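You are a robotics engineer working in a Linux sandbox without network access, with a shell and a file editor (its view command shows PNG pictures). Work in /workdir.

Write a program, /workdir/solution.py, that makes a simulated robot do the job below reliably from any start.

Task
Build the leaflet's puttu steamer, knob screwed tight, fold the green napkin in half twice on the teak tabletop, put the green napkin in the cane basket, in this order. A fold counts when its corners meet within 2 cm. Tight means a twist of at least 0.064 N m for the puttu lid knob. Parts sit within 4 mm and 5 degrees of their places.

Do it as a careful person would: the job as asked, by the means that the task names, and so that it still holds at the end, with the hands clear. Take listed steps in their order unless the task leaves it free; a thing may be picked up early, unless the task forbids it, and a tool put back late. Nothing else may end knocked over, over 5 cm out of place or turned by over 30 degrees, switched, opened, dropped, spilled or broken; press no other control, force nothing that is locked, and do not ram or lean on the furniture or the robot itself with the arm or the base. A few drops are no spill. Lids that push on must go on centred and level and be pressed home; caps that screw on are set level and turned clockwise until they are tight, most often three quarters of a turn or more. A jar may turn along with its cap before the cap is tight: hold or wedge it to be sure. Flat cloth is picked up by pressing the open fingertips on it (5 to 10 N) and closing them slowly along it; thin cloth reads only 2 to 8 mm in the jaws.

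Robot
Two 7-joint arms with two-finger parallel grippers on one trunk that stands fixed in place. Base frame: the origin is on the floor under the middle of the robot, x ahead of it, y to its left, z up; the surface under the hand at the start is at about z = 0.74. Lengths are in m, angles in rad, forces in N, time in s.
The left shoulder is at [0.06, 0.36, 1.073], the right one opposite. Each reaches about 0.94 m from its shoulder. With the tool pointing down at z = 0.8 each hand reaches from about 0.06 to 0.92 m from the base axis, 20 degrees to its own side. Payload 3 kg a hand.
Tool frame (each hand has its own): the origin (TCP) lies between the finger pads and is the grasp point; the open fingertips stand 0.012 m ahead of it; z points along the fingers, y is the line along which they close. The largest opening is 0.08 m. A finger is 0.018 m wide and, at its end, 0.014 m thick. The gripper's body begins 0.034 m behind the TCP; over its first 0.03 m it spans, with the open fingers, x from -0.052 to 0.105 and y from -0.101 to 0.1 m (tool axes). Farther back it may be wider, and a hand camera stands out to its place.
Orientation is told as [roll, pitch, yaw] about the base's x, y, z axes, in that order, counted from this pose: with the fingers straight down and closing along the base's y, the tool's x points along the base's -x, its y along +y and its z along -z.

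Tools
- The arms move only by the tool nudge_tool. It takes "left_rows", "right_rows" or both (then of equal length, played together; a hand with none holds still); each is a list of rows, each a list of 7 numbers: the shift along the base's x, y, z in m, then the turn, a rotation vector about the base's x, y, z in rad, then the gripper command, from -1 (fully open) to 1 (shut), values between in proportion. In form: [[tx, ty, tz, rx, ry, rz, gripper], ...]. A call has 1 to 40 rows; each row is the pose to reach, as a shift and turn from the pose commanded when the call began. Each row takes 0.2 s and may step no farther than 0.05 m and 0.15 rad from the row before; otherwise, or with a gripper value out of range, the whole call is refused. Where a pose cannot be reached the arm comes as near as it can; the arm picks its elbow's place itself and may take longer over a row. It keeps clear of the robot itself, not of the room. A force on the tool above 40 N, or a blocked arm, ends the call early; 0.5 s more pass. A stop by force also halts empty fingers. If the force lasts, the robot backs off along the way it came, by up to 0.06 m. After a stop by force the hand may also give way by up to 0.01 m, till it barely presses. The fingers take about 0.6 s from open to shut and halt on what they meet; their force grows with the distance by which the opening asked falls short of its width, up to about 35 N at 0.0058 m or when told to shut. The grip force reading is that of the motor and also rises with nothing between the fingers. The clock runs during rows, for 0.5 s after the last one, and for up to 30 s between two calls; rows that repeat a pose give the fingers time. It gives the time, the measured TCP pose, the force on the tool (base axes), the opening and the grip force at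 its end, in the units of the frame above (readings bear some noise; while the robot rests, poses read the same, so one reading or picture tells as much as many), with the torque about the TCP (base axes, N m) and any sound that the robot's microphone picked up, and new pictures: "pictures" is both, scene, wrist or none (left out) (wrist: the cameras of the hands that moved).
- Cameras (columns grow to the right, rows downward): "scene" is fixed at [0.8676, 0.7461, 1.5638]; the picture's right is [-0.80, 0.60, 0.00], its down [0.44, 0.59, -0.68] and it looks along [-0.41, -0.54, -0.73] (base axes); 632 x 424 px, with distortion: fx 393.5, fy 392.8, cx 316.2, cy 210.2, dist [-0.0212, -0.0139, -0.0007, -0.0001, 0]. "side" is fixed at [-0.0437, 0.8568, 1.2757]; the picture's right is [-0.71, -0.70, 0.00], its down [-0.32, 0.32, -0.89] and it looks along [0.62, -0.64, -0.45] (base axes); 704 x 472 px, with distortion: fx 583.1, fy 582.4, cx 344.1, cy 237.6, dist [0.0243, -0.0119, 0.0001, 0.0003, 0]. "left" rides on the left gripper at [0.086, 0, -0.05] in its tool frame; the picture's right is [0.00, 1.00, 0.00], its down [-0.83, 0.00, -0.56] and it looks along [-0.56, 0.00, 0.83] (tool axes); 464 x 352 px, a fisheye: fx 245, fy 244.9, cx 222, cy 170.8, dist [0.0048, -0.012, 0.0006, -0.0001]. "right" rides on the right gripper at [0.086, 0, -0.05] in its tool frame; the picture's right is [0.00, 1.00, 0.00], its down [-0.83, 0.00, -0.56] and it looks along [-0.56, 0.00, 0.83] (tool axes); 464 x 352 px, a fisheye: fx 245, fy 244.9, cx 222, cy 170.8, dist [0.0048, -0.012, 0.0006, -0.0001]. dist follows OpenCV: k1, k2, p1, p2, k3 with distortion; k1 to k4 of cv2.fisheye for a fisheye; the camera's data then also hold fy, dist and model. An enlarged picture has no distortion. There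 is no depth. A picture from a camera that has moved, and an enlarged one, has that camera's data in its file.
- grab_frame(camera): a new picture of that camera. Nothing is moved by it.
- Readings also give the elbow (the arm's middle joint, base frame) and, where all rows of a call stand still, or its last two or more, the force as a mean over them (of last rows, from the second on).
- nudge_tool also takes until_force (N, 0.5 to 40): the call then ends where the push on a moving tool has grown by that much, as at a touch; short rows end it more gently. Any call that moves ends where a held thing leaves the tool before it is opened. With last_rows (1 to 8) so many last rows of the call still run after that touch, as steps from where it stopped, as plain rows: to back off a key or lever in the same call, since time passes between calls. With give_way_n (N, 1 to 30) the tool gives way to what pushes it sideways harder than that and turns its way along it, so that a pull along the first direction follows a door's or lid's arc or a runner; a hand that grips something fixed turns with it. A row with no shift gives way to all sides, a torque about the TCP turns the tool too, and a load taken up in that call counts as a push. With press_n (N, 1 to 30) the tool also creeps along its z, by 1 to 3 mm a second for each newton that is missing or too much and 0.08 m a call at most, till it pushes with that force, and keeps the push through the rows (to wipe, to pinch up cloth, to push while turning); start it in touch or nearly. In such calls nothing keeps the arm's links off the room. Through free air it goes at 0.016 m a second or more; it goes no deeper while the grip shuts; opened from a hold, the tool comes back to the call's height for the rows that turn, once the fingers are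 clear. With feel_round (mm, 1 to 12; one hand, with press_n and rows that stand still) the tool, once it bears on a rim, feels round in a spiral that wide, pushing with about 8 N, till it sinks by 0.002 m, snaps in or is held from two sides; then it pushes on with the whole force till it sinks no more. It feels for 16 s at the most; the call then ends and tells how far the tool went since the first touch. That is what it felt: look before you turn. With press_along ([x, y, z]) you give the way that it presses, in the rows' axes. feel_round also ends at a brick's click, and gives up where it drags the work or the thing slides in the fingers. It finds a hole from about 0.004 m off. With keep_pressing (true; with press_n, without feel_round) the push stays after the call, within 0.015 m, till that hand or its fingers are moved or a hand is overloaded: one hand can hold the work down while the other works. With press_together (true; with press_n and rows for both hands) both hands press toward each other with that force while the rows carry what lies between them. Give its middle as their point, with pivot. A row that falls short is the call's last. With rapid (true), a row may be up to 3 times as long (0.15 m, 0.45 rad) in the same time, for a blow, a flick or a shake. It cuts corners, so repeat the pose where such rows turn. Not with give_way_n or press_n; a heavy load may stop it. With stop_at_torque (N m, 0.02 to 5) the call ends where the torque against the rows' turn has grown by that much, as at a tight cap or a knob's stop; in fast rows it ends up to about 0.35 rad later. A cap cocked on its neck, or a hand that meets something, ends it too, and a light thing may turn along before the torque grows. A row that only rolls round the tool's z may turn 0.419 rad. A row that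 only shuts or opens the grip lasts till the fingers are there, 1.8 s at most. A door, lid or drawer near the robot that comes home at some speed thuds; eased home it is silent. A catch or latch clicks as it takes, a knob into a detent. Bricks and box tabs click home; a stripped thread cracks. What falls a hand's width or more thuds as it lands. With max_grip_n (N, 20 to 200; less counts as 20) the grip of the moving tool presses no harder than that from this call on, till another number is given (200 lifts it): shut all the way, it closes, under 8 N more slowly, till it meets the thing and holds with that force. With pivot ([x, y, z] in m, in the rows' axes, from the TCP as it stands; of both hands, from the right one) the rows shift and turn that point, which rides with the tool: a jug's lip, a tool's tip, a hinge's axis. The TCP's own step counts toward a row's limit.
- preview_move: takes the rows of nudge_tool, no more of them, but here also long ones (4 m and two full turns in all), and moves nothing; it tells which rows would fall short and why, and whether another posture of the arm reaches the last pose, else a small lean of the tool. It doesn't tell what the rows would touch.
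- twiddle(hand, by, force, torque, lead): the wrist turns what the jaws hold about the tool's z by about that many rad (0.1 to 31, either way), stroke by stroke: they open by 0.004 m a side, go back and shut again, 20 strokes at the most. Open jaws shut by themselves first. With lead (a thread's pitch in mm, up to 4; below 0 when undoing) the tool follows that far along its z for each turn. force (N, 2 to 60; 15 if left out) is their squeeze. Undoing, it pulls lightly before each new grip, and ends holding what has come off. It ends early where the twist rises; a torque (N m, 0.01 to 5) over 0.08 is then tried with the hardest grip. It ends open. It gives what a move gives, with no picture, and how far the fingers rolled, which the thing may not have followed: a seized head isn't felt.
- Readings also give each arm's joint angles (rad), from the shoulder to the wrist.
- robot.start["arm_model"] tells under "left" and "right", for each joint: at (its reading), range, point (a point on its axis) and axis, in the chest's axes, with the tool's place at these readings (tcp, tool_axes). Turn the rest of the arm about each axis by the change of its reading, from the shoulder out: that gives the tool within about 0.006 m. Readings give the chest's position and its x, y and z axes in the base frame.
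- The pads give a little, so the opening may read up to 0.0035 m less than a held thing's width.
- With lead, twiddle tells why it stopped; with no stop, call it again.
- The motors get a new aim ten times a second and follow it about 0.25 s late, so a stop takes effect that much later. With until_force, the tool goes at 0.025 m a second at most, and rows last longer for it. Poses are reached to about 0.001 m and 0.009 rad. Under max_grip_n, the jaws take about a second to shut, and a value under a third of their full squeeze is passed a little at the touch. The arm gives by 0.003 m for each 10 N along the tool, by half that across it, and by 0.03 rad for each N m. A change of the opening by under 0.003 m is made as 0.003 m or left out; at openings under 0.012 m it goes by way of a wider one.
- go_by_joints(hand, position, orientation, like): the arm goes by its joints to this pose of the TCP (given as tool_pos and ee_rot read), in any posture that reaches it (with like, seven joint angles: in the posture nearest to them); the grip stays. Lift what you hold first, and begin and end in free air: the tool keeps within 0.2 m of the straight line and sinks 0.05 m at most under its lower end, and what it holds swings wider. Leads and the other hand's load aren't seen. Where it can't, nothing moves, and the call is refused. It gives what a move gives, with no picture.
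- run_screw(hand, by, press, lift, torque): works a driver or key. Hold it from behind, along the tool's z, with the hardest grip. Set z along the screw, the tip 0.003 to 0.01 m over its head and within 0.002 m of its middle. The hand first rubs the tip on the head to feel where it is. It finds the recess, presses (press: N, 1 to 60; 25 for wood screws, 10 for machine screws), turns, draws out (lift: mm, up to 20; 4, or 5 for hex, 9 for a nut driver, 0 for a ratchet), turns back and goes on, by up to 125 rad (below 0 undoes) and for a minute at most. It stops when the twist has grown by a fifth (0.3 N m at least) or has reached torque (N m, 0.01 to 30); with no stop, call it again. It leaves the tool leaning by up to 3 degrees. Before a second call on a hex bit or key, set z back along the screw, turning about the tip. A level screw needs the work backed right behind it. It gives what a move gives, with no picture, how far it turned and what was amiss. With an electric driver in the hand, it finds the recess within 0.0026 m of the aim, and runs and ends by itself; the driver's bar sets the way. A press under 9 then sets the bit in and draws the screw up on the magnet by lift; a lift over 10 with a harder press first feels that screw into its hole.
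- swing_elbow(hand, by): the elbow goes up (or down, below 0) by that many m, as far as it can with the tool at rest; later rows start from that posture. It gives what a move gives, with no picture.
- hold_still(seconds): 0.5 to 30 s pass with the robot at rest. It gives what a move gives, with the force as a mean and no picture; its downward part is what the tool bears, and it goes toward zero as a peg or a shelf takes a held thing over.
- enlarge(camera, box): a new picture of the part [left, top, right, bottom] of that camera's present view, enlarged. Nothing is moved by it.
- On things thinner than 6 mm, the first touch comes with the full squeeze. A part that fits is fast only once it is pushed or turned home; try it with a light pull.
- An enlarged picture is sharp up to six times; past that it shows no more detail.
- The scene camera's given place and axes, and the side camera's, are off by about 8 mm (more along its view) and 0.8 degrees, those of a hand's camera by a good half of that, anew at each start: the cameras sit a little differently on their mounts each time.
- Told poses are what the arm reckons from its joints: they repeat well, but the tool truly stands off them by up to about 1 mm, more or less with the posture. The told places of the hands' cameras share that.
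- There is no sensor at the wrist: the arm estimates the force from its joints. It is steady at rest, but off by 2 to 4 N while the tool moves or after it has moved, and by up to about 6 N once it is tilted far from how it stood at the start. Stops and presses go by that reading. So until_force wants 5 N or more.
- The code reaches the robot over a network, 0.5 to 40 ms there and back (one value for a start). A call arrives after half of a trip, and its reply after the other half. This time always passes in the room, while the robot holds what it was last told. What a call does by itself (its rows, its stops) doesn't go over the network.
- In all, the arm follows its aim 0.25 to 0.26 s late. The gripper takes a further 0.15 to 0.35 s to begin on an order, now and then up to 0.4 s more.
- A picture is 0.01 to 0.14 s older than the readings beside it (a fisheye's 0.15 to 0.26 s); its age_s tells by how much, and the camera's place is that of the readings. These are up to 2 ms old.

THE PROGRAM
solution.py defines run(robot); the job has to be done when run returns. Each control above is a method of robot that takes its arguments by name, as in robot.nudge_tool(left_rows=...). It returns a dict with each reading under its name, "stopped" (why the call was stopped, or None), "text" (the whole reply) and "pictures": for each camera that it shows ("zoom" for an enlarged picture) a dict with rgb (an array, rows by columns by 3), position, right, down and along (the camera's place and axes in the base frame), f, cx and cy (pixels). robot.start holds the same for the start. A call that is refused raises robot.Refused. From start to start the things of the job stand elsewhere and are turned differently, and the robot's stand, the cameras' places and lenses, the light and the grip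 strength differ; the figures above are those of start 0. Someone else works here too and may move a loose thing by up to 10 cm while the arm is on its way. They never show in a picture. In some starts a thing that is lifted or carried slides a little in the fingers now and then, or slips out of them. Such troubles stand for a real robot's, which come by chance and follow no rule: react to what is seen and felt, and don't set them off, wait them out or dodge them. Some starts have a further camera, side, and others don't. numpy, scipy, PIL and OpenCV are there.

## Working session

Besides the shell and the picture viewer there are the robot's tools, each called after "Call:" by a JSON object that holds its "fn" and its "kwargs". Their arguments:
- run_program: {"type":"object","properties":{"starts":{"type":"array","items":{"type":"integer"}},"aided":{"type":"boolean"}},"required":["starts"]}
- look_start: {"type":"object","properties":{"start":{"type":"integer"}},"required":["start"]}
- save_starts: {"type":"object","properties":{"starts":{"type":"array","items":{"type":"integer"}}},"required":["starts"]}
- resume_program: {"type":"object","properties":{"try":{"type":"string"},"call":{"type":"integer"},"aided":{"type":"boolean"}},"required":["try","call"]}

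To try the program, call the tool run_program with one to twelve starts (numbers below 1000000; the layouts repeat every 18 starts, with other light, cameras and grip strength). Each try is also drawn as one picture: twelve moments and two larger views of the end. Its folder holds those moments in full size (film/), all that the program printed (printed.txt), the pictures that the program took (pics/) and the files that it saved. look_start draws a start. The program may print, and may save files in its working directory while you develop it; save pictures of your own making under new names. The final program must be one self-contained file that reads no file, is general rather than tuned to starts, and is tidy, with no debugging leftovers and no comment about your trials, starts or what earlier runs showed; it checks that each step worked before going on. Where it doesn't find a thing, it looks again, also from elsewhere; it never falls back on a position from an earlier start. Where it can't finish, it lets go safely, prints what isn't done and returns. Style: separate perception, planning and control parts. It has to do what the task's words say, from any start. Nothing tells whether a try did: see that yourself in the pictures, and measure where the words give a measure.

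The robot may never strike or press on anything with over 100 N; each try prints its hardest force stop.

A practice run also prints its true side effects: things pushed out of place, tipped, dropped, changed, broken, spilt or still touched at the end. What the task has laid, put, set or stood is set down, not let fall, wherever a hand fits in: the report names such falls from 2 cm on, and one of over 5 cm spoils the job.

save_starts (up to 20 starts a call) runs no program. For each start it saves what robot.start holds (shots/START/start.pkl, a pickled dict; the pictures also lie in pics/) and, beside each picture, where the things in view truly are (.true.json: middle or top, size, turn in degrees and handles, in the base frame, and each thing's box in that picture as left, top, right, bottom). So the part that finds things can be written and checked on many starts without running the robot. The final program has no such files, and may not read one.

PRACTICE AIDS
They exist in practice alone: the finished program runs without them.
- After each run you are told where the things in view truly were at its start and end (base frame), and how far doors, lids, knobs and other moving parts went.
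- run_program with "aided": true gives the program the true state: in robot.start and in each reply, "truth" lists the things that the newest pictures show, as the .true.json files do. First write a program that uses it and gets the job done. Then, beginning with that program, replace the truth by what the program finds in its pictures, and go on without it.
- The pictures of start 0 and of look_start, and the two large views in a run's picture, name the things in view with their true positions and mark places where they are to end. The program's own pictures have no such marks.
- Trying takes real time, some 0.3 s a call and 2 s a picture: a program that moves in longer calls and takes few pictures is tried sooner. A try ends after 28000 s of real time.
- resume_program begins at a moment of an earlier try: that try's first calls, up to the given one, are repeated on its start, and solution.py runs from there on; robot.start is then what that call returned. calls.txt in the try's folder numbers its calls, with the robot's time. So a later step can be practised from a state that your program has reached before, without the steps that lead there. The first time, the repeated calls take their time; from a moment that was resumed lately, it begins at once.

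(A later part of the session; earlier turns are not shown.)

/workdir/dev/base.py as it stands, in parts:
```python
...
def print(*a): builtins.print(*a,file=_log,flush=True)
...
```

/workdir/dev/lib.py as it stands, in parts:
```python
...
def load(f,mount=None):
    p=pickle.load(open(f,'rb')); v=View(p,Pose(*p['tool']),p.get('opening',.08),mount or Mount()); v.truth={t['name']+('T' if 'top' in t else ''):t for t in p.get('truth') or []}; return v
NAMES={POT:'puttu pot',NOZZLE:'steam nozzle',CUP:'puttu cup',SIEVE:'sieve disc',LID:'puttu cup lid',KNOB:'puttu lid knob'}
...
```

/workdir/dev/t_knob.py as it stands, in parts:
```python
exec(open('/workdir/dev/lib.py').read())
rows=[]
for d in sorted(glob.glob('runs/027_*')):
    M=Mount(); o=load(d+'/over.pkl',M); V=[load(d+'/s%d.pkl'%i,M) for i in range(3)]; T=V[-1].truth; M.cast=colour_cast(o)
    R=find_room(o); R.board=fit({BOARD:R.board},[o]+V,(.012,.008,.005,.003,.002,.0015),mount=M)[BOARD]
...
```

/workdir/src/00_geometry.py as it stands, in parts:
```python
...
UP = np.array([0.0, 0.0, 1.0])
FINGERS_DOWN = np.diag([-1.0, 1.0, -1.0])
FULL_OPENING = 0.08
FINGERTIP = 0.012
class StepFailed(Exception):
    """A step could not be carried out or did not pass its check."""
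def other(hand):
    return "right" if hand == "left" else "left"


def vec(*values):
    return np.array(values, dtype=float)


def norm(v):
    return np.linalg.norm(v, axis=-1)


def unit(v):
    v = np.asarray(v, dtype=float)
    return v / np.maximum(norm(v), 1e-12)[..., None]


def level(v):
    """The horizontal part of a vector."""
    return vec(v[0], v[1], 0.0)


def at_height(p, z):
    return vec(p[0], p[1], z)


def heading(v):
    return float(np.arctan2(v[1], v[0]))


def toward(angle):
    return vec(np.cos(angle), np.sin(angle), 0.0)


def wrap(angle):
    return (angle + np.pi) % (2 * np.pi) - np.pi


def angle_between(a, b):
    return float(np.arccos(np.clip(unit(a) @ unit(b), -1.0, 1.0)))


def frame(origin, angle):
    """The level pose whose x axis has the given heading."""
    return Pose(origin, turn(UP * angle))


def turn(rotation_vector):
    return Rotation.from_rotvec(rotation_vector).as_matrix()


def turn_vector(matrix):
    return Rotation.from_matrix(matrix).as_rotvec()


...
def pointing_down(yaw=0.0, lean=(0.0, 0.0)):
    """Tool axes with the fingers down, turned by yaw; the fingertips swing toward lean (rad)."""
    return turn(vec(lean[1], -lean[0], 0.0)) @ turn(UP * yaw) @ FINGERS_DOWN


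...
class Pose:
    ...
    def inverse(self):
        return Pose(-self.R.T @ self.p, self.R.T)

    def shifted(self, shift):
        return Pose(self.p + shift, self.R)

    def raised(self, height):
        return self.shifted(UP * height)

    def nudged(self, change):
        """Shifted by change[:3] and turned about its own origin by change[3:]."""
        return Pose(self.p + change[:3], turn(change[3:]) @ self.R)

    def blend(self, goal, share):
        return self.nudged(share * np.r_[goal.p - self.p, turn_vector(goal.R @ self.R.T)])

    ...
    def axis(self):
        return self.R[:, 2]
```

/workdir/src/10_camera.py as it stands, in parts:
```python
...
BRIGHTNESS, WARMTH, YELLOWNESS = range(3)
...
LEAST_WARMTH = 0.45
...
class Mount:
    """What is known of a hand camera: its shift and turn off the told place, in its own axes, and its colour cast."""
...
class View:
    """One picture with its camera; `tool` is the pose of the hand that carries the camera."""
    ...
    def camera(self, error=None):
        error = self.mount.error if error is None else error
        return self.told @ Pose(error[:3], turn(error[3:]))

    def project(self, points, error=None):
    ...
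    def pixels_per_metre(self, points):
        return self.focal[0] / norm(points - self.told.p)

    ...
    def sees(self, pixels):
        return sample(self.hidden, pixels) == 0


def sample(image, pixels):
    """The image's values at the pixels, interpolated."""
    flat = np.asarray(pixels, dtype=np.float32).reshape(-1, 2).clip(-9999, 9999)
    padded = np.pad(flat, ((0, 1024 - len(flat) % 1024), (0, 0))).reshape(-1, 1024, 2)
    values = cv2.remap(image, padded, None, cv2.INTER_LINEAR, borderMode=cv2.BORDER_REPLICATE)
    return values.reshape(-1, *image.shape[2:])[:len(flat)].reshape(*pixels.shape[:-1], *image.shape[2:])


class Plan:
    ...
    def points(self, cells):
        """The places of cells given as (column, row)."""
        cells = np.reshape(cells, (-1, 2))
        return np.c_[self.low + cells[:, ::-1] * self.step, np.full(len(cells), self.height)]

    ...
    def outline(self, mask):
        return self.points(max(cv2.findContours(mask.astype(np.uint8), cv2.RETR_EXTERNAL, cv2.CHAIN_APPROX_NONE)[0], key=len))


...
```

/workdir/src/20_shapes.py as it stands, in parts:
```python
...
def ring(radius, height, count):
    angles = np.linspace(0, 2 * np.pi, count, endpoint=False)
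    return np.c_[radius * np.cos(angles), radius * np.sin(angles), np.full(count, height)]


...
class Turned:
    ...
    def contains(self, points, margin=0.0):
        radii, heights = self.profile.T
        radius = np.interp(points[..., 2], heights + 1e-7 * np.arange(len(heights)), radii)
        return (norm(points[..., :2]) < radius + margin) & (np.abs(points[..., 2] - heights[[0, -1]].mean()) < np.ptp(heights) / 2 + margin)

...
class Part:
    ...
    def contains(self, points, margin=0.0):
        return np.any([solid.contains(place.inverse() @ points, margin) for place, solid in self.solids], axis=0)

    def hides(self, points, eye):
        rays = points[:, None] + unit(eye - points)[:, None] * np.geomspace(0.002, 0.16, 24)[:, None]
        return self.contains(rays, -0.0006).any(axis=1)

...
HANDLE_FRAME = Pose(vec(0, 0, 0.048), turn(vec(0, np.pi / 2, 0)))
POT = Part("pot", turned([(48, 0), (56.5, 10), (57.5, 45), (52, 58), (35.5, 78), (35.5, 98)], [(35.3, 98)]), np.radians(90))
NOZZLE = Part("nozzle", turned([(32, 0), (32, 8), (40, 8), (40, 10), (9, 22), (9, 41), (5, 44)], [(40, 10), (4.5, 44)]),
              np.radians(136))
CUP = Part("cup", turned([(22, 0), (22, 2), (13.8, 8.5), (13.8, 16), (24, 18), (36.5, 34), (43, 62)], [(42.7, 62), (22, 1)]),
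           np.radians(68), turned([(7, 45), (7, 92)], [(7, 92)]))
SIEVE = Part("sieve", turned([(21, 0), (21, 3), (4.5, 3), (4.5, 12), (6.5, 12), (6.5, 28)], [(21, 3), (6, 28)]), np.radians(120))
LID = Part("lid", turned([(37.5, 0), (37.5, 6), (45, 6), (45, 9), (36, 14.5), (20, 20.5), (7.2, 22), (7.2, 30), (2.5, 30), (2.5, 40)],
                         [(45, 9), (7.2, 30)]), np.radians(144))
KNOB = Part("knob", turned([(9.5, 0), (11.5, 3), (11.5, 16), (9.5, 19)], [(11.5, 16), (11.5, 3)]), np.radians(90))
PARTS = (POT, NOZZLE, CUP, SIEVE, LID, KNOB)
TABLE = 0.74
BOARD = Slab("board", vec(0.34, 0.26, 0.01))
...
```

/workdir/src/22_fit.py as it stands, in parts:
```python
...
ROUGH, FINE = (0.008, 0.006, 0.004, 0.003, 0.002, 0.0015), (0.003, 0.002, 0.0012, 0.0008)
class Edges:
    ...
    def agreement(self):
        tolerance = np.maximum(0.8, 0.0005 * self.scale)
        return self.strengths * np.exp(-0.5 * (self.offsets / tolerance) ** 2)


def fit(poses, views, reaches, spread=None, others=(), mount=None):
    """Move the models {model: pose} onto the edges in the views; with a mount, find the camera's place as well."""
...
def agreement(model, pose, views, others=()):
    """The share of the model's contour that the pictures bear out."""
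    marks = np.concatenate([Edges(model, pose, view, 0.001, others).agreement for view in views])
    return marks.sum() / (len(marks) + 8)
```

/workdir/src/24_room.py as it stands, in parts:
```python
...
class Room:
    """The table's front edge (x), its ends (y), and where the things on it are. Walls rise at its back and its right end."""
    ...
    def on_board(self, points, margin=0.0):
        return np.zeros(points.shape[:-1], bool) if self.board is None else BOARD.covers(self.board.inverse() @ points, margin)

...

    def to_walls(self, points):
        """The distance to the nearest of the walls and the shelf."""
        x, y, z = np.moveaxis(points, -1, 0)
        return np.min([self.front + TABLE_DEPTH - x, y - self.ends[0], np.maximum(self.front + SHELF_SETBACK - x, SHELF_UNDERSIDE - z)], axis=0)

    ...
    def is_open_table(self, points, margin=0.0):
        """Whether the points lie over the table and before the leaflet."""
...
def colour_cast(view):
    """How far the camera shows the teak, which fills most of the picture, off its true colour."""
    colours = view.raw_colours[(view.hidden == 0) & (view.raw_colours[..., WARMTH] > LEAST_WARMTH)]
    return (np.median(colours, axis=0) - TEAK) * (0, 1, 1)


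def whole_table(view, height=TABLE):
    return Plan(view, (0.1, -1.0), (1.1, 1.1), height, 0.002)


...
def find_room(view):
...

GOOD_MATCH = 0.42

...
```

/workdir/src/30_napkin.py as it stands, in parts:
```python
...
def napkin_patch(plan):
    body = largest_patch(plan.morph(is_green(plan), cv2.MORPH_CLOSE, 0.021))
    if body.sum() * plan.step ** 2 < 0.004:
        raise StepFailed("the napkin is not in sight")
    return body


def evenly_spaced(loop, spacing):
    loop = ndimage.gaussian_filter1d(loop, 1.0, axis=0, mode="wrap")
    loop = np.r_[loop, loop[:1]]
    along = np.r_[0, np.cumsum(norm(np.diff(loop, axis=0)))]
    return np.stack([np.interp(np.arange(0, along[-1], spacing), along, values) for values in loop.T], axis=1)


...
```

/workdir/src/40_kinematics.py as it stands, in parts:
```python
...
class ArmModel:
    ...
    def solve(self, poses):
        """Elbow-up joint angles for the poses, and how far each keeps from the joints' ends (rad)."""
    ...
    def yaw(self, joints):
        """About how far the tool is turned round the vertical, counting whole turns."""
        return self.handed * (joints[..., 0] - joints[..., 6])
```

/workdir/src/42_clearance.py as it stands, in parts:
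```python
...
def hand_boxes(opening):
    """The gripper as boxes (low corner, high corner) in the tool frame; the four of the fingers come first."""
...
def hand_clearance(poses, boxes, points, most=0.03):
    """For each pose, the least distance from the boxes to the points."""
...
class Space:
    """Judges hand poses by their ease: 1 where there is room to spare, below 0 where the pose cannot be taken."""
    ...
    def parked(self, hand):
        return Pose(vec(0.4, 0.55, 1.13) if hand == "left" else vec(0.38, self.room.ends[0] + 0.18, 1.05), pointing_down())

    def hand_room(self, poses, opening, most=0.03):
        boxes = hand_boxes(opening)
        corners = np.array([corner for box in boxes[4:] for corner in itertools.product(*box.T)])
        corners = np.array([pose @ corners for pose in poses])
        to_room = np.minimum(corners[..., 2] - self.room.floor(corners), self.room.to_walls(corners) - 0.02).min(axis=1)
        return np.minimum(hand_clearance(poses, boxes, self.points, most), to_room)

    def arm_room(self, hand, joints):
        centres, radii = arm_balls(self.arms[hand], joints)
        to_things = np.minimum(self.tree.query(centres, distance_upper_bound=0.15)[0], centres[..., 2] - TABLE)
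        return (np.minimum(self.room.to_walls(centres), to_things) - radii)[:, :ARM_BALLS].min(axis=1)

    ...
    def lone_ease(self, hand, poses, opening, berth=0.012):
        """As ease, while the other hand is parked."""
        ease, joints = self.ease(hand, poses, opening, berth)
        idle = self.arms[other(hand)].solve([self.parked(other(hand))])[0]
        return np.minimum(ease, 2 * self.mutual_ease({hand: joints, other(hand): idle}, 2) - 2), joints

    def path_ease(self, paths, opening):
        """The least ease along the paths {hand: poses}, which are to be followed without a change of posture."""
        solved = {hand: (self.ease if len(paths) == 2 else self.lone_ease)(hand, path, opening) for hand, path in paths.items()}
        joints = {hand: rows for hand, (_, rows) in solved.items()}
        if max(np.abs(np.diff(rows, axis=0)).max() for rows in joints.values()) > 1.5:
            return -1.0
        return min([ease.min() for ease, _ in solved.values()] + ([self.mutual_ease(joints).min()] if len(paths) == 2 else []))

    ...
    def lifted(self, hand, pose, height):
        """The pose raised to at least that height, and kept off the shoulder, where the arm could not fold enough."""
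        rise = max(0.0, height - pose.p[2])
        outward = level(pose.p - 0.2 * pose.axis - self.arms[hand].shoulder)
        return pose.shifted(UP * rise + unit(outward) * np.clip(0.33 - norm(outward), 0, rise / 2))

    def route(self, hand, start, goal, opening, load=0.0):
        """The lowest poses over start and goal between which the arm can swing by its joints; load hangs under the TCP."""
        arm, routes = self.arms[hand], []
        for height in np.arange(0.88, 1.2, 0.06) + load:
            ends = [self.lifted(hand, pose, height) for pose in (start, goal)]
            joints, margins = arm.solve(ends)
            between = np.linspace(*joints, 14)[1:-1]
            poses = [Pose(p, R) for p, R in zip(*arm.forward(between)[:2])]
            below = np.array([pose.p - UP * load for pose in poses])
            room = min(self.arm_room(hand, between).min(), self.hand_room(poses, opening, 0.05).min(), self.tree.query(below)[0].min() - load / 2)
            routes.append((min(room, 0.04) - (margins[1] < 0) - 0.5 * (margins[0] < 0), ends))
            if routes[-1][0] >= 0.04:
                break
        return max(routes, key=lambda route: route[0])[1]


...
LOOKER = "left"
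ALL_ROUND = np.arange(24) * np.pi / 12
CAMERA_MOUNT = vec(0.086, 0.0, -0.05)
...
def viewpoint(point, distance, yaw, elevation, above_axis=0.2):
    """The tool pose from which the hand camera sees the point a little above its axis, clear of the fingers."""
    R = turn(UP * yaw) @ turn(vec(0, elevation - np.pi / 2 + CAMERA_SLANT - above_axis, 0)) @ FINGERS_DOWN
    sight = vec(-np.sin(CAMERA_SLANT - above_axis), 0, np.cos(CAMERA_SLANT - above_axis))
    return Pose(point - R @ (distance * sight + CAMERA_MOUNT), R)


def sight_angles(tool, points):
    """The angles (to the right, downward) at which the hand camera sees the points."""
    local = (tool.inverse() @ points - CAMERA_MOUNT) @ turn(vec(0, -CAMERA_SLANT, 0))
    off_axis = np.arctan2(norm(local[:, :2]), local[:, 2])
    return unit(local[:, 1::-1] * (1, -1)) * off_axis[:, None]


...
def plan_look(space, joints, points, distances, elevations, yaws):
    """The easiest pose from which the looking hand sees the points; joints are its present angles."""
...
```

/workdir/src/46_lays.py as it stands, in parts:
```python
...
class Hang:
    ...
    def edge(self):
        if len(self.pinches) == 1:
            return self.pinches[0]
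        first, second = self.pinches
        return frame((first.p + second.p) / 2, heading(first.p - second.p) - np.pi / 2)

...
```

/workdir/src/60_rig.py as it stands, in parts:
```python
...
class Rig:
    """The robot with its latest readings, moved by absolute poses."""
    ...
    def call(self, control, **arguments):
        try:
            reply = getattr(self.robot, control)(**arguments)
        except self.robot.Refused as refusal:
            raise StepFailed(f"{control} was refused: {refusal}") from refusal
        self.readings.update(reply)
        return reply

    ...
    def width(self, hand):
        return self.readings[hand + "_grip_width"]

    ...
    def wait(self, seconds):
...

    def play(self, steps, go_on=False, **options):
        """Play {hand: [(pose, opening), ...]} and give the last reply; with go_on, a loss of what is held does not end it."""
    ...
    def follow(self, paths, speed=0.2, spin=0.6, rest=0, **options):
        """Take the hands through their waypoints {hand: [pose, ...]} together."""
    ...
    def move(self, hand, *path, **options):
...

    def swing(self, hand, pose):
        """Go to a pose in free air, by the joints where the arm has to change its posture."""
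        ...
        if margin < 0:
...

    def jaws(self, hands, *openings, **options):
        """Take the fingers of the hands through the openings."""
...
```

View /workdir/tmp/a.png

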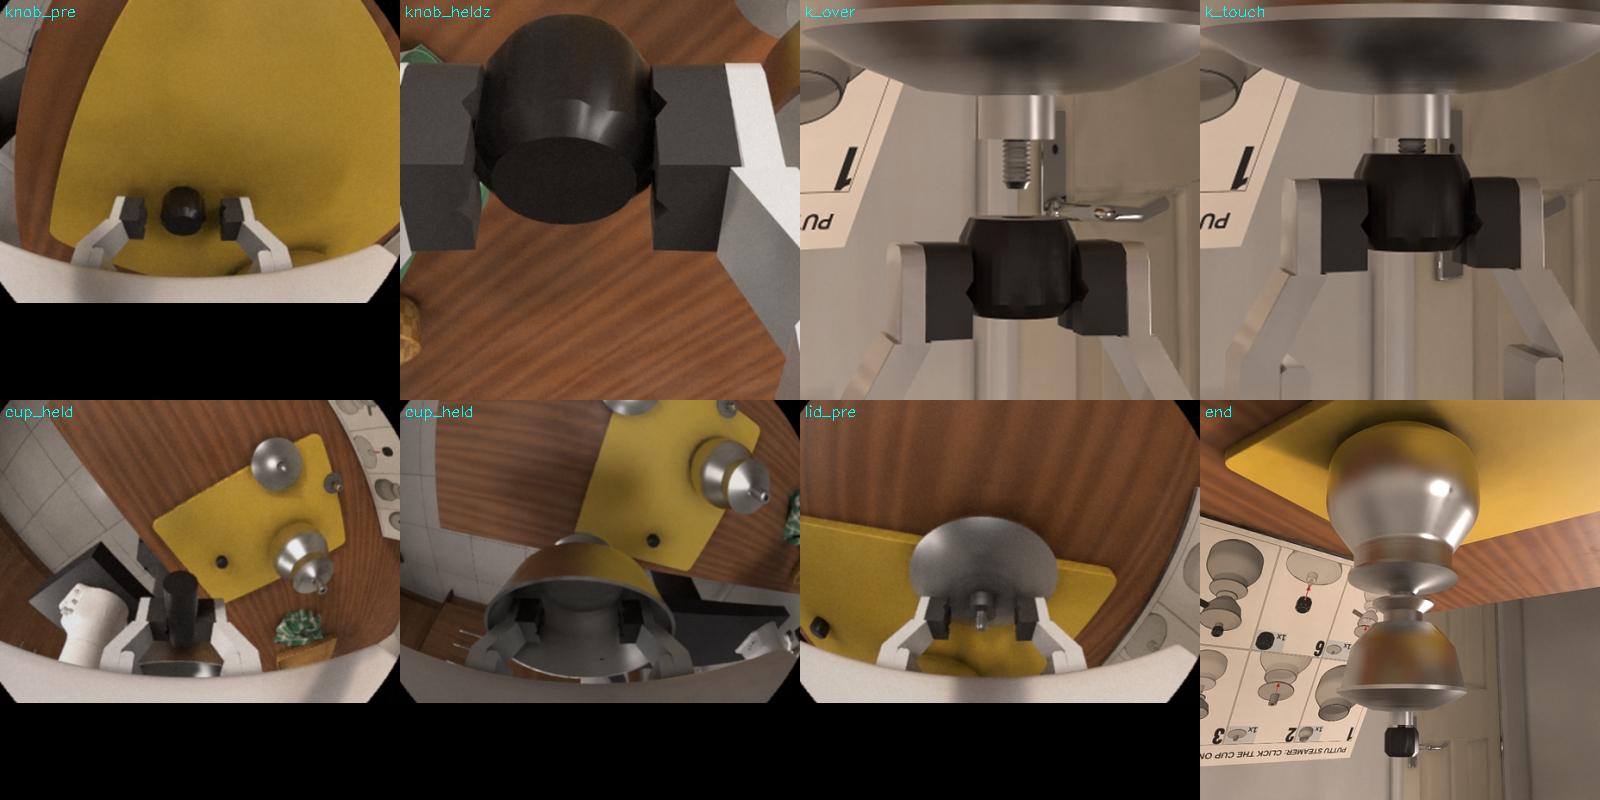

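```bash
cd /workdir; python3 - <<'EOF'
s=open('src/24_room.py').read()
i=s.index('GOOD_MATCH = 0.42')
s=s[:i]+'''GOOD_MATCH, LEAST_MATCH = 0.5, 0.33


def greyness(view):
    return np.clip((LEAST_WARMTH + 0.1 - view.colours[..., WARMTH]) / 0.2, 0, 1) * (view.colours[..., YELLOWNESS] < 0.25)


class Shades:
    """Tells how grey, as against the warm wood and board, places look in some views."""

    def __init__(self, views, room, others):
        self.views, self.greys, self.others = views, [greyness(view) for view in views], others
        x, y = np.meshgrid(np.arange(room.front, room.front + 0.65, 0.004), np.arange(*room.ends, 0.004))
        spots = np.c_[x.ravel(), y.ravel(), np.zeros(x.size)]
        spots = spots[room.is_open_table(spots)]
        self.spots = spots + np.outer(room.floor(spots), UP)
        self.grey_spots = functools.cache(self.grey_spots)

    def mean(self, pixels):
        """The mean greyness of rows of pixels, given for each view, and the number of views that see them."""
        seen = np.array([view.sees(at) for view, at in zip(self.views, pixels)])
        values = np.array([sample(grey, at) for grey, at in zip(self.greys, pixels)])
        return (values * seen).sum(axis=(0, 2)) / (seen.sum(axis=(0, 2)) + 0.1), seen.mean(axis=2).sum(axis=0)

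    def of(self, points):
        return self.mean([view.project(points) for view in self.views])

    def around(self, points, radius):
        """The mean greyness of circles round the points that face the cameras."""
        circle = ring(radius, 0, 16)[:, :2]
        return self.mean([view.project(points)[:, None] + view.pixels_per_metre(points)[:, None, None] * circle for view in self.views])[0]

    def grey_spots(self, rise):
        """The places, so far over the floor and outside the other parts, that look grey."""
        centres = self.spots + UP * rise
        grey, seen = self.of(centres[:, None])
        centres = centres[(grey > 0.45) & (seen > len(self.views) / 2)]
        for part, at in self.others:
            centres = centres[~part.contains(at.inverse() @ centres, 0.008)]
        return centres


def tipped(tilt, count):
    return [turn(toward(angle) * tilt) for angle in np.arange(count) * 2 * np.pi / count]


def likely_poses(part, shades, turns, count, base=0.0):
    """The poses with these turns, resting so far over the floor, at which the part's main rim best parts grey from warm colour."""
    radius, height = part.body.rims[0]
    found = []
    for R in turns:
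        centres = shades.grey_spots(round(base + (R @ (UP * height))[2] - (part.body.surface @ R.T)[:, 2].min(), 3))
        inner, outer = (shades.of(centres[:, None] + ring(r, 0, 16) @ R.T)[0] for r in (radius - 0.004, radius + 0.005))
        found += [(inner[i] - 0.7 * outer[i], centres[i], R) for i in np.argsort(0.7 * outer - inner)[:200]]
    chosen = []
    for _, centre, R in sorted(found, key=lambda entry: -entry[0]):
        if all(norm(centre - pose @ (UP * height)) > radius / 2 or angle_between(R[:, 2], pose.axis) > 0.6 for pose in chosen):
            chosen.append(Pose(centre - R @ (UP * height), R))
        if len(chosen) == count:
            break
    return chosen


def likely_knobs(shades):
    """The knob, turned all ways, at the one small grey blob that stands free."""
    centres = shades.grey_spots(0.011)
    marks = shades.around(centres, 0.004) / 2 + shades.around(centres, 0.009) / 2 - shades.around(centres, 0.019)
    for part, at in shades.others:
        marks -= np.mean([part.hides(at.inverse() @ centres, at.inverse() @ view.told.p) for view in shades.views], axis=0)
    if not len(marks) or marks.max() < 0.5:
        return []
    centre = centres[(marks > marks.max() - 0.1) & (norm(centres - centres[np.argmax(marks)]) < 0.012)].mean(axis=0)
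    return [Pose(centre - R @ (UP * KNOB.height / 2), R) for R in [np.eye(3), *tipped(0.6, 6), *tipped(np.pi / 2, 12)[:6]]]


def with_handle(part, pose, views):
    """The pose turned about the part's axis to where its dark handle is."""
    if part.handle is None:
        return pose
    poses = [pose @ Pose(np.zeros(3), turn(UP * angle)) for angle in np.arange(120) * np.pi / 60]
    rods = np.array([at @ HANDLE_FRAME @ np.outer(np.linspace(0.052, 0.088, 8), UP) for at in poses])
    darkness = []
    for view in views:
        pixels = view.project(rods)
        colours = sample(view.colours, pixels)
        shade = colours[..., BRIGHTNESS] + 2 * colours[..., WARMTH].clip(0, LEAST_WARMTH + 0.2)
        darkness.append((np.median(shade) - shade) * view.sees(pixels))
    return poses[np.argmax(np.mean(darkness, axis=(0, 2)))]


def refine(part, pose, views, others=()):
    """The pose that fits the pictures best near the given one, and how well it fits."""
    bare = replace(part, handle=None)
    pose = fit({bare: pose}, views, ROUGH[2 * (part is KNOB):], others=others)[bare]
    pose = fit({part: with_handle(part, pose, views)}, views, FINE, others=others)[part]
    return pose, agreement(part, pose, views, others)


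def guesses(part, shades, room):
    """Groups of poses that the part may have, the likelier groups first."""
    if part is KNOB:
        yield likely_knobs(shades)
        return
    if part in room.parts:
        known = room.parts[part]
        yield [known]
        if room.rise(known.p) > 0.05:
            yield likely_poses(part, shades, [np.eye(3)], 3, room.rise(known.p))
    yield likely_poses(part, shades, [np.eye(3)], 3)
    yield likely_poses(part, shades, [turn(vec(np.pi, 0, 0)), *tipped(part.side_tilt, 16)], 9)


def find_part(part, views, room):
    """The part's pose, or None where the views do not show it."""
    others = [(known, pose) for known, pose in room.parts.items() if known is not part]
    best, best_match = None, LEAST_MATCH * (part is not KNOB)
    for group in guesses(part, Shades(views, room, others), room):
        for guess in group:
            pose, match = refine(part, guess, views, others)
            lowest, expected = ((at @ part.surface)[:, 2].min() for at in (pose, guess))
            if match > best_match and lowest > TABLE - 0.008 and abs(lowest - expected) < 0.018:
                best, best_match = pose, match
        if best_match > GOOD_MATCH:
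            break
    return best


def right_way_up(knob, views):
    """The knob's pose with the hole in its foot; None where no view faces either of its ends."""
    ends = (knob, knob @ Pose(UP * KNOB.height, turn(vec(np.pi, 0, 0))))
    facing = np.array([[unit(end.p - view.told.p) @ end.axis for view in views] for end in ends])
    if facing.max() < 0.6:
        return None
    shown = np.argmax(facing.max(axis=1))
    middles = np.array(list(itertools.product(*[np.linspace(-0.002, 0.002, 5)] * 2, [0])))
    darkest = []
    for view in itertools.compress(views, facing[shown] >= 0.6):
        hole, face = (sample(view.colours[..., BRIGHTNESS], view.project(ends[shown] @ (middles[:, None] + ring(r, 0, 16)))) for r in (0.0015, 0.005))
        darkest.append((np.percentile(face, 30, axis=1) - hole.mean(axis=1)).max())
    return ends[shown if np.mean(darkest) > 0.12 else 1 - shown]


'''
s=s.replace('''    def to_walls(self''','''    def rise(self, point):
        return point[2] - self.floor(point)

    def to_walls(self''')
open('src/24_room.py','w').write(s)
EOF
cat > src/44_grasps.py <<'EOF'
# ---------------------------------------------------------------------------
# Planning: gripping and carrying the steamer's parts
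# ---------------------------------------------------------------------------

BUILDER = LOOKER
STANDOFF = 0.06
SETTING_PITCHES = (-0.4, 0.68)
SEAT_HEIGHTS = {POT: 0.0, NOZZLE: 0.091, CUP: 0.117, SIEVE: 0.140, LID: 0.173, KNOB: 0.203}


@dataclass(frozen=True, eq=False)
class Grip:
    """A way to hold a part.

    `straight` is the tool's pose in the part's frame before it is pitched about the line on which the pads bear,
    which lies `depth` ahead of the TCP. The openings are those to come with, to ask for, and then to expect.
    """
    part: Part
    straight: Pose
    ready: float
    asked: float
    width: float
    depth: float = 0.006
    pitch: float = 0.0

    @property
    def tool(self):
        R = turn(vec(0, self.pitch, 0))
        return self.straight @ Pose((UP - R @ UP) * self.depth, R)

    @property
    def leftover_tilt(self):
        """How far from upright the part is when it is set down, since the gripper must stay off the table."""
        return abs(self.pitch - np.clip(self.pitch, *SETTING_PITCHES))

    def turned(self, yaw, pitch=0.0):
        return replace(self, straight=frame(np.zeros(3), yaw) @ self.straight, pitch=pitch)


def axial_grip(part, height, *openings):
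    return Grip(part, Pose(UP * height, FINGERS_DOWN), *openings)


AXIAL_GRIPS = {grip.part: grip for grip in (
    axial_grip(POT, 0.082, 0.012, FULL_OPENING, 0.038), axial_grip(NOZZLE, 0.040, 0.042, 0.0, 0.017),
    axial_grip(CUP, 0.050, 0.024, FULL_OPENING, 0.039), axial_grip(SIEVE, 0.028, 0.036, 0.0, 0.0123),
    axial_grip(LID, 0.0355, 0.038, 0.0, 0.0145), axial_grip(KNOB, 0.018, 0.046, 0.0, 0.0224, 0.0085))}
RIM_GRIPS = [Grip(CUP, Pose(vec(0.0415, 0, 0.058), turn(vec(0, 0.23, 0)) @ pointing_down(side * np.pi / 2)), 0.026, 0.0, 0.003, 0.003) for side in (-1, 1)]
MOST_PITCH = {POT: 0.2, NOZZLE: 0.4, CUP: 0.4, SIEVE: 0.4, LID: 0.2, KNOB: np.pi}


def backed(pose, distance=STANDOFF):
    return pose.shifted(-distance * pose.axis)


def all_grips(part):
    steps = int(MOST_PITCH[part] / 0.1 + 0.5)
    grips = [AXIAL_GRIPS[part].turned(yaw, 0.1 * step) for yaw in ALL_ROUND for step in range(-steps, steps + 1)]
    if part is CUP:
        grips += [grip.turned(yaw, pitch) for grip in RIM_GRIPS for yaw in ALL_ROUND[3:-2] for pitch in (-0.4, -0.2, 0, 0.2, 0.4, 0.6)]
    return grips


def grasp_ease(space, poses, opening):
    """The ease of tool poses that are reached and left along the fingers, and the joint angles at them."""
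    ease, joints = space.lone_ease(BUILDER, poses, opening)
    far_ease, far_joints = space.lone_ease(BUILDER, [backed(pose) for pose in poses], opening)
    return np.where(np.abs(joints - far_joints).max(axis=1) < 1, np.minimum(ease, far_ease), -1.0), joints


def plan_pick(space, part, pose, joints):
    """The grip by which the part, lying anyhow, can best be taken to be set down upright or nearer to upright."""
    grips = [grip for grip in all_grips(part) if (pose @ grip.tool).axis[2] < -0.45]
    if not grips:
        raise StepFailed(f"the {part.name} lies so that it cannot be gripped")
    tools = [pose @ grip.tool for grip in grips]
    ease, angles = grasp_ease(space, tools, max(grip.ready for grip in grips))
    merit = ease - 0.03 * np.abs(angles - joints).max(axis=1)
    for i in np.flatnonzero(ease > 0):
        fingertips = tools[i] @ np.array(list(itertools.product((-0.009, 0.009), (grips[i].ready / 2 + 0.014) * np.linspace(-1, 1, 5), [FINGERTIP])))
        room = min((fingertips[:, 2] - space.room.floor(fingertips)).min() + 0.001,
                   hand_clearance([grips[i].tool], hand_boxes(grips[i].ready)[4:], part.surface)[0] - 0.002)
        merit[i] += min(room / 0.006, 1) - 5 * grips[i].leftover_tilt - 0.8 * abs(grips[i].pitch) if room > 0 else -np.inf
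    merit[ease <= 0] = -np.inf
    if not np.isfinite(merit.max()):
        raise StepFailed(f"the hand has no room to take the {part.name}")
    return grips[np.argmax(merit)]


def stands_firm(room, part, pose):
    """Whether the part stands upright and well clear of the board's edge."""
    clear = room.on_board(pose.p, -0.012) or not room.on_board(pose.p, part.body.profile[0, 0] + 0.006)
    return clear and angle_between(pose.axis, UP) < 0.3 and abs(room.rise(pose.p)) < 0.01 and room.is_open_table(pose.p, 0.02)


def plan_centring(space, part, pose, joints):
    """Two grips a quarter turn apart, which between them draw the upright part onto the tool's axis; None without room."""
    grips = [AXIAL_GRIPS[part].turned(yaw) for yaw in ALL_ROUND]
    ease, angles = grasp_ease(space, [pose @ grip.tool for grip in grips], grips[0].ready)
    arcs = [(first + way * np.arange(7)) % len(grips) for first in range(len(grips)) for way in (1, -1)]
    arcs = [arc for arc in arcs if ease[arc].min() > 0.15 and np.abs(np.diff(angles[arc], axis=0)).max() < 1]
    if not arcs:
        return None
    arc = max(arcs, key=lambda arc: ease[arc].min() - 0.1 * np.abs(angles[arc[0]] - joints).max())
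    return grips[arc[0]], grips[arc[-1]]


def level_spots(space, part):
    """Free, level spots for the part on and about the board, with a merit for each and its distance from other things."""
    room = space.room
    x, y = (grid.ravel() for grid in np.meshgrid(room.front + np.arange(0.1, 0.36, 0.01), room.board.p[1] + np.arange(-0.16, 0.34, 0.01)))
    spots = np.c_[x, y, np.zeros(len(x))]
    spots[:, 2] = room.floor(spots)
    reach = norm((spots - space.arms[BUILDER].shoulder)[:, :2])
    apart = cKDTree(np.r_[space.points, room.napkin][:, :2]).query(spots[:, :2])[0]
    margin = max(part.radius, 0.05)
    even = room.on_board(spots, -margin) | ~room.on_board(spots, margin + 0.008)
    merit = np.min([(apart - part.radius - 0.008) / (0.14 - 1.2 * part.radius), (reach - 0.33) / 0.08, (0.72 - reach) / 0.1, np.ones(len(spots))], axis=0)
    usable = even & room.is_open_table(spots, 0.09) & (merit > 0)
    if not usable.any():
        raise StepFailed(f"there is no free place for the {part.name}")
    return spots[usable], merit[usable], apart[usable]


def building_site(space):
    """A spot for the steamer that leaves room to take each part and, later, to fold the napkin."""
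    spots, merit, apart = level_spots(space, POT)
    return spots[np.argmax(merit + 3 * (spots[:, 1] - space.room.board.p[1]).clip(None, 0.2) + apart)]


def free_spot(space, part, near):
    spots, merit, _ = level_spots(space, part)
    return spots[np.argmax(merit - norm(spots - near))]


def settings(grip, spot):
    """The tool poses that set the held part down on the spot, as upright as may be."""
    tools = [frame(np.zeros(3), yaw) @ replace(grip, pitch=np.clip(grip.pitch, *SETTING_PITCHES)).tool for yaw in ALL_ROUND]
    parts = [tool @ grip.tool.inverse() for tool in tools]
    lowest = (parts[0] @ grip.part.surface)[:, 2].min()
    return [tool.shifted(spot - at_height(part @ (UP * grip.part.height / 2), lowest)) for tool, part in zip(tools, parts)]


def carrying_path(space, grip, start, goal, sweep, extra):
    """Up from the start, across and round by sweep, and down to over the goal, with extra height over what is needed."""
    unswept = Pose(goal.p, turn(-UP * sweep) @ goal.R)
    count = int(max(abs(sweep) / 0.4, norm(turn_vector(unswept.R @ start.R.T)) / 0.3, norm(level(goal.p - start.p)) / 0.08)) + 1
    poses = [start.blend(unswept, share).nudged(np.r_[0, 0, 0, UP * sweep * share]) for share in np.linspace(0, 1, count + 1)]
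    cargo = np.concatenate([(grip.tool.inverse() @ grip.part.surface) @ pose.R.T for pose in poses])
    off_track = cKDTree(np.linspace(start.p, goal.p, 40)[:, :2]).query(space.points[:, :2])[0]
    under_cargo, under_hand = (space.points[off_track < reach, 2].max(initial=TABLE + BOARD.size[2]) for reach in (norm(cargo[:, :2]).max() + 0.02, 0.125))
    height = extra + max(under_cargo - cargo[:, 2].min() + 0.022, under_hand - 0.012, start.p[2] + 0.03, goal.p[2] + 0.03)
    path = [space.lifted(BUILDER, pose, height) for pose in poses]
    return [start.raised(0.025), *path, goal.raised(min(height - goal.p[2], 0.07))]


def plan_transfer(space, grip, start, goals):
    """The easiest of the goals for the tool, and the path by which to carry the held part to over it."""
    arm = space.arms[BUILDER]
    ease, joints = grasp_ease(space, goals, grip.width if grip.asked else grip.width + 0.012)
    sweeps = arm.yaw(joints) - arm.yaw(arm.solve([start])[0])
    ranked = [i for i in np.argsort(0.15 * np.abs(sweeps) - ease) if ease[i] > 0]
    for i, extra in itertools.product(ranked[:8], (0.0, 0.04, 0.08)):
        path = carrying_path(space, grip, start, goals[i], sweeps[i], extra)
        if space.path_ease({BUILDER: path}, grip.width) > 0:
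            return goals[i], path
    raise StepFailed(f"there is no way to carry the {grip.part.name} to its place")


EOF
cat > src/62_pilot.py <<'EOF'
# ---------------------------------------------------------------------------
# Control: moving about the room and looking
# ---------------------------------------------------------------------------

class Pilot:
    """Takes the hands from place to place and keeps the picture of the room."""

    def __init__(self, robot):
        self.rig, self.room, self.mount = Rig(robot), Room(), Mount()

    def space(self, without=()):
        return Space(self.rig.arms, self.room, without)

    def travel(self, hand, goal):
        """Go to the goal, straight if it is near and the way is free, else over everything and down on it from above."""
        rig, space = self.rig, self.space()
        if space.is_short_way(hand, rig.pose(hand), goal, rig.joints(hand)):
            rig.move(hand, goal, spin=0.7)
            return
        up, over = space.route(hand, rig.pose(hand), goal, rig.opening[hand])
        if norm(up.p - rig.pose(hand).p) > 0.005:
            rig.follow({hand: [up]})
        try:
            rig.swing(hand, over)
        except StepFailed:
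            rig.swing(hand, space.parked(hand))
            rig.swing(hand, over)
        if norm(goal.p - rig.pose(hand).p) > 0.004:
            rig.move(hand, goal)

    def park(self, hand):
        place = self.space().parked(hand)
        if norm(self.rig.pose(hand).p - place.p) > 0.05:
            self.travel(hand, place)

    @functools.cached_property
    def lens(self):
        return self.rig.call("grab_frame", camera=LOOKER)["pictures"][LOOKER]

    def picture(self, points=None, margin=0.0):
        """A picture from the looking hand, enlarged round the points if any are given."""
        rig = self.rig
        tool, opening = rig.pose(LOOKER), rig.width(LOOKER)
        if points is None:
            return View(rig.call("grab_frame", camera=LOOKER)["pictures"][LOOKER], tool, opening, self.mount)
        pixels = vec(self.lens["cx"], self.lens["cy"]) + self.lens["f"] * sight_angles(tool, points)
        border = self.lens["f"] * margin / norm(points.mean(axis=0) - tool @ CAMERA_MOUNT)
        box = np.array([pixels.min(axis=0) - border, pixels.max(axis=0) + border]).clip(0, self.lens["rgb"].shape[1::-1])
        return View(rig.call("enlarge", camera=LOOKER, box=box.astype(int).ravel().tolist())["pictures"]["zoom"], tool, opening, self.mount)

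    def look(self, points, margin, distances, elevations, yaws=ALL_ROUND):
        self.park(other(LOOKER))
        self.travel(LOOKER, plan_look(self.space(), self.rig.joints(LOOKER), points, distances, elevations, yaws))
        self.rig.wait(0.5)
        return self.picture(points, margin)

    def look_round(self, points, margin, distances, elevations, count):
        """Pictures of the points from so many different sides, or from as many as can be reached."""
        views, yaws = [], ALL_ROUND
        for _ in range(count):
            try:
                views.append(self.look(points, margin, distances, elevations, yaws))
            except StepFailed:
                if not views:
                    raise
                break
            yaws = yaws[np.abs(wrap(yaws - heading(points.mean(axis=0) - views[-1].told.p))) > 0.5 * count]
        return views

    def overlook(self):
        """Find the table and its furniture in one picture from high up, and give that picture."""
        self.park(other(LOOKER))
        for aim in (vec(0.56, 0.2, TABLE), vec(0.56, 0.35, TABLE), vec(0.56, 0.05, TABLE)):
            try:
                self.rig.swing(LOOKER, viewpoint(aim, 0.58, np.pi, 1.5, 0.1))
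                self.rig.wait(0.5)
                view = self.picture()
                self.mount.cast = colour_cast(view)
                vars(self.room).update(vars(find_room(view)))
                return view
            except StepFailed as trouble:
                print(f"Looking over the table: {trouble}.")
        raise StepFailed("the table with the board and the basket cannot be made out")

    def survey(self):
        """Find everything, and with the board as a gauge the true place of the hand's camera."""
        room, overview = self.room, self.overlook()
        views = self.look_round(room.board @ (BOARD.corners * (1.15, 1.5, 1)), 0.02, (0.42, 0.38, 0.46), (1.2, 1.35, 1.05), 3)
        board = fit({BOARD: room.board}, [overview, *views], (0.012, 0.008, 0.005, 0.003, 0.002, 0.0015), mount=self.mount)[BOARD]
        vars(room).update(vars(find_room(overview)), board=board)
        for part in (POT, LID, NOZZLE, CUP, SIEVE, KNOB):
            pose = find_part(part, views, room)
            if pose is not None:
                room.parts[part] = pose
        room.parts = fit({BOARD: board, **room.parts}, [overview, *views], FINE, mount=self.mount)
        room.board = room.parts.pop(BOARD)
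        room.napkin = rough_napkin(overview)

    def search(self, part):
        """Look for a part ever farther from where it was last seen."""
        room = self.room
        first = room.parts[part].p if part in room.parts else room.board.p
        middles = [first, *sorted((vec(room.front + 0.24, y, TABLE) for y in np.arange(-0.2, room.ends[1] - 0.1, 0.25)), key=lambda p: norm(p - first))]
        for middle, size in zip(middles, [0.15] + [0.24] * len(middles)):
            pose = find_part(part, self.look_round(middle + ring(size, 0, 8), 0.02, (0.38, 0.43, 0.33), (1.2, 1.35, 1.05), 2), room)
            if pose is not None:
                return pose
        raise StepFailed(f"the {part.name} is nowhere to be seen")

    def inspect(self, part, pose):
        """The part's pose as seen from close by, or None if it is not there."""
        middle = np.array([pose @ (UP * part.height / 2)])
        margin = 0.03 + (0.09 if part.handle else max(part.radius, part.height / 2))
        distances = 0.16 + part.height / 2 + vec(0, 0.03, 0.07, 0.12)
        views = self.look_round(middle, margin, distances, (1.15, 1.0, 1.3), 2)
        pose = find_part(part, views, self.room)
        if part is not KNOB or pose is None:
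            return pose
        if right_way_up(pose, views) is None:
            yaws = heading(pose.axis) + np.add.outer((0, np.pi), (0, -0.25, 0.25, -0.45, 0.45)).ravel()
            views.append(self.look(middle, margin, distances, (0.65, 0.8), yaws))
            pose = refine(part, pose, views)[0]
        return right_way_up(pose, views) or pose

    def locate(self, part):
        """Find the part, wherever it is now, and note its pose."""
        for attempt in range(3):
            if attempt or part not in self.room.parts:
                self.room.parts[part] = self.search(part)
            pose = self.inspect(part, self.room.parts[part])
            if pose is not None:
                self.room.parts[part] = pose
                return pose
        raise StepFailed(f"the {part.name} cannot be made out")


EOF
cat > src/64_steamer.py <<'EOF'
# ---------------------------------------------------------------------------
# Control: the steamer
# ---------------------------------------------------------------------------

TOUCH_FORCE = 6
SEAT_TOLERANCE = 0.0035
THREAD_TURNS, THREAD_PITCH = 3, 0.001
ROLL_SPEED = 0.7


class Builder:
    """Stacks the parts on one upright axis.

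    Each part is drawn onto the tool's axis by two grips a quarter turn apart, and so is the pot; the height at
    which a part then comes to rest tells whether it is in its seat.
    """

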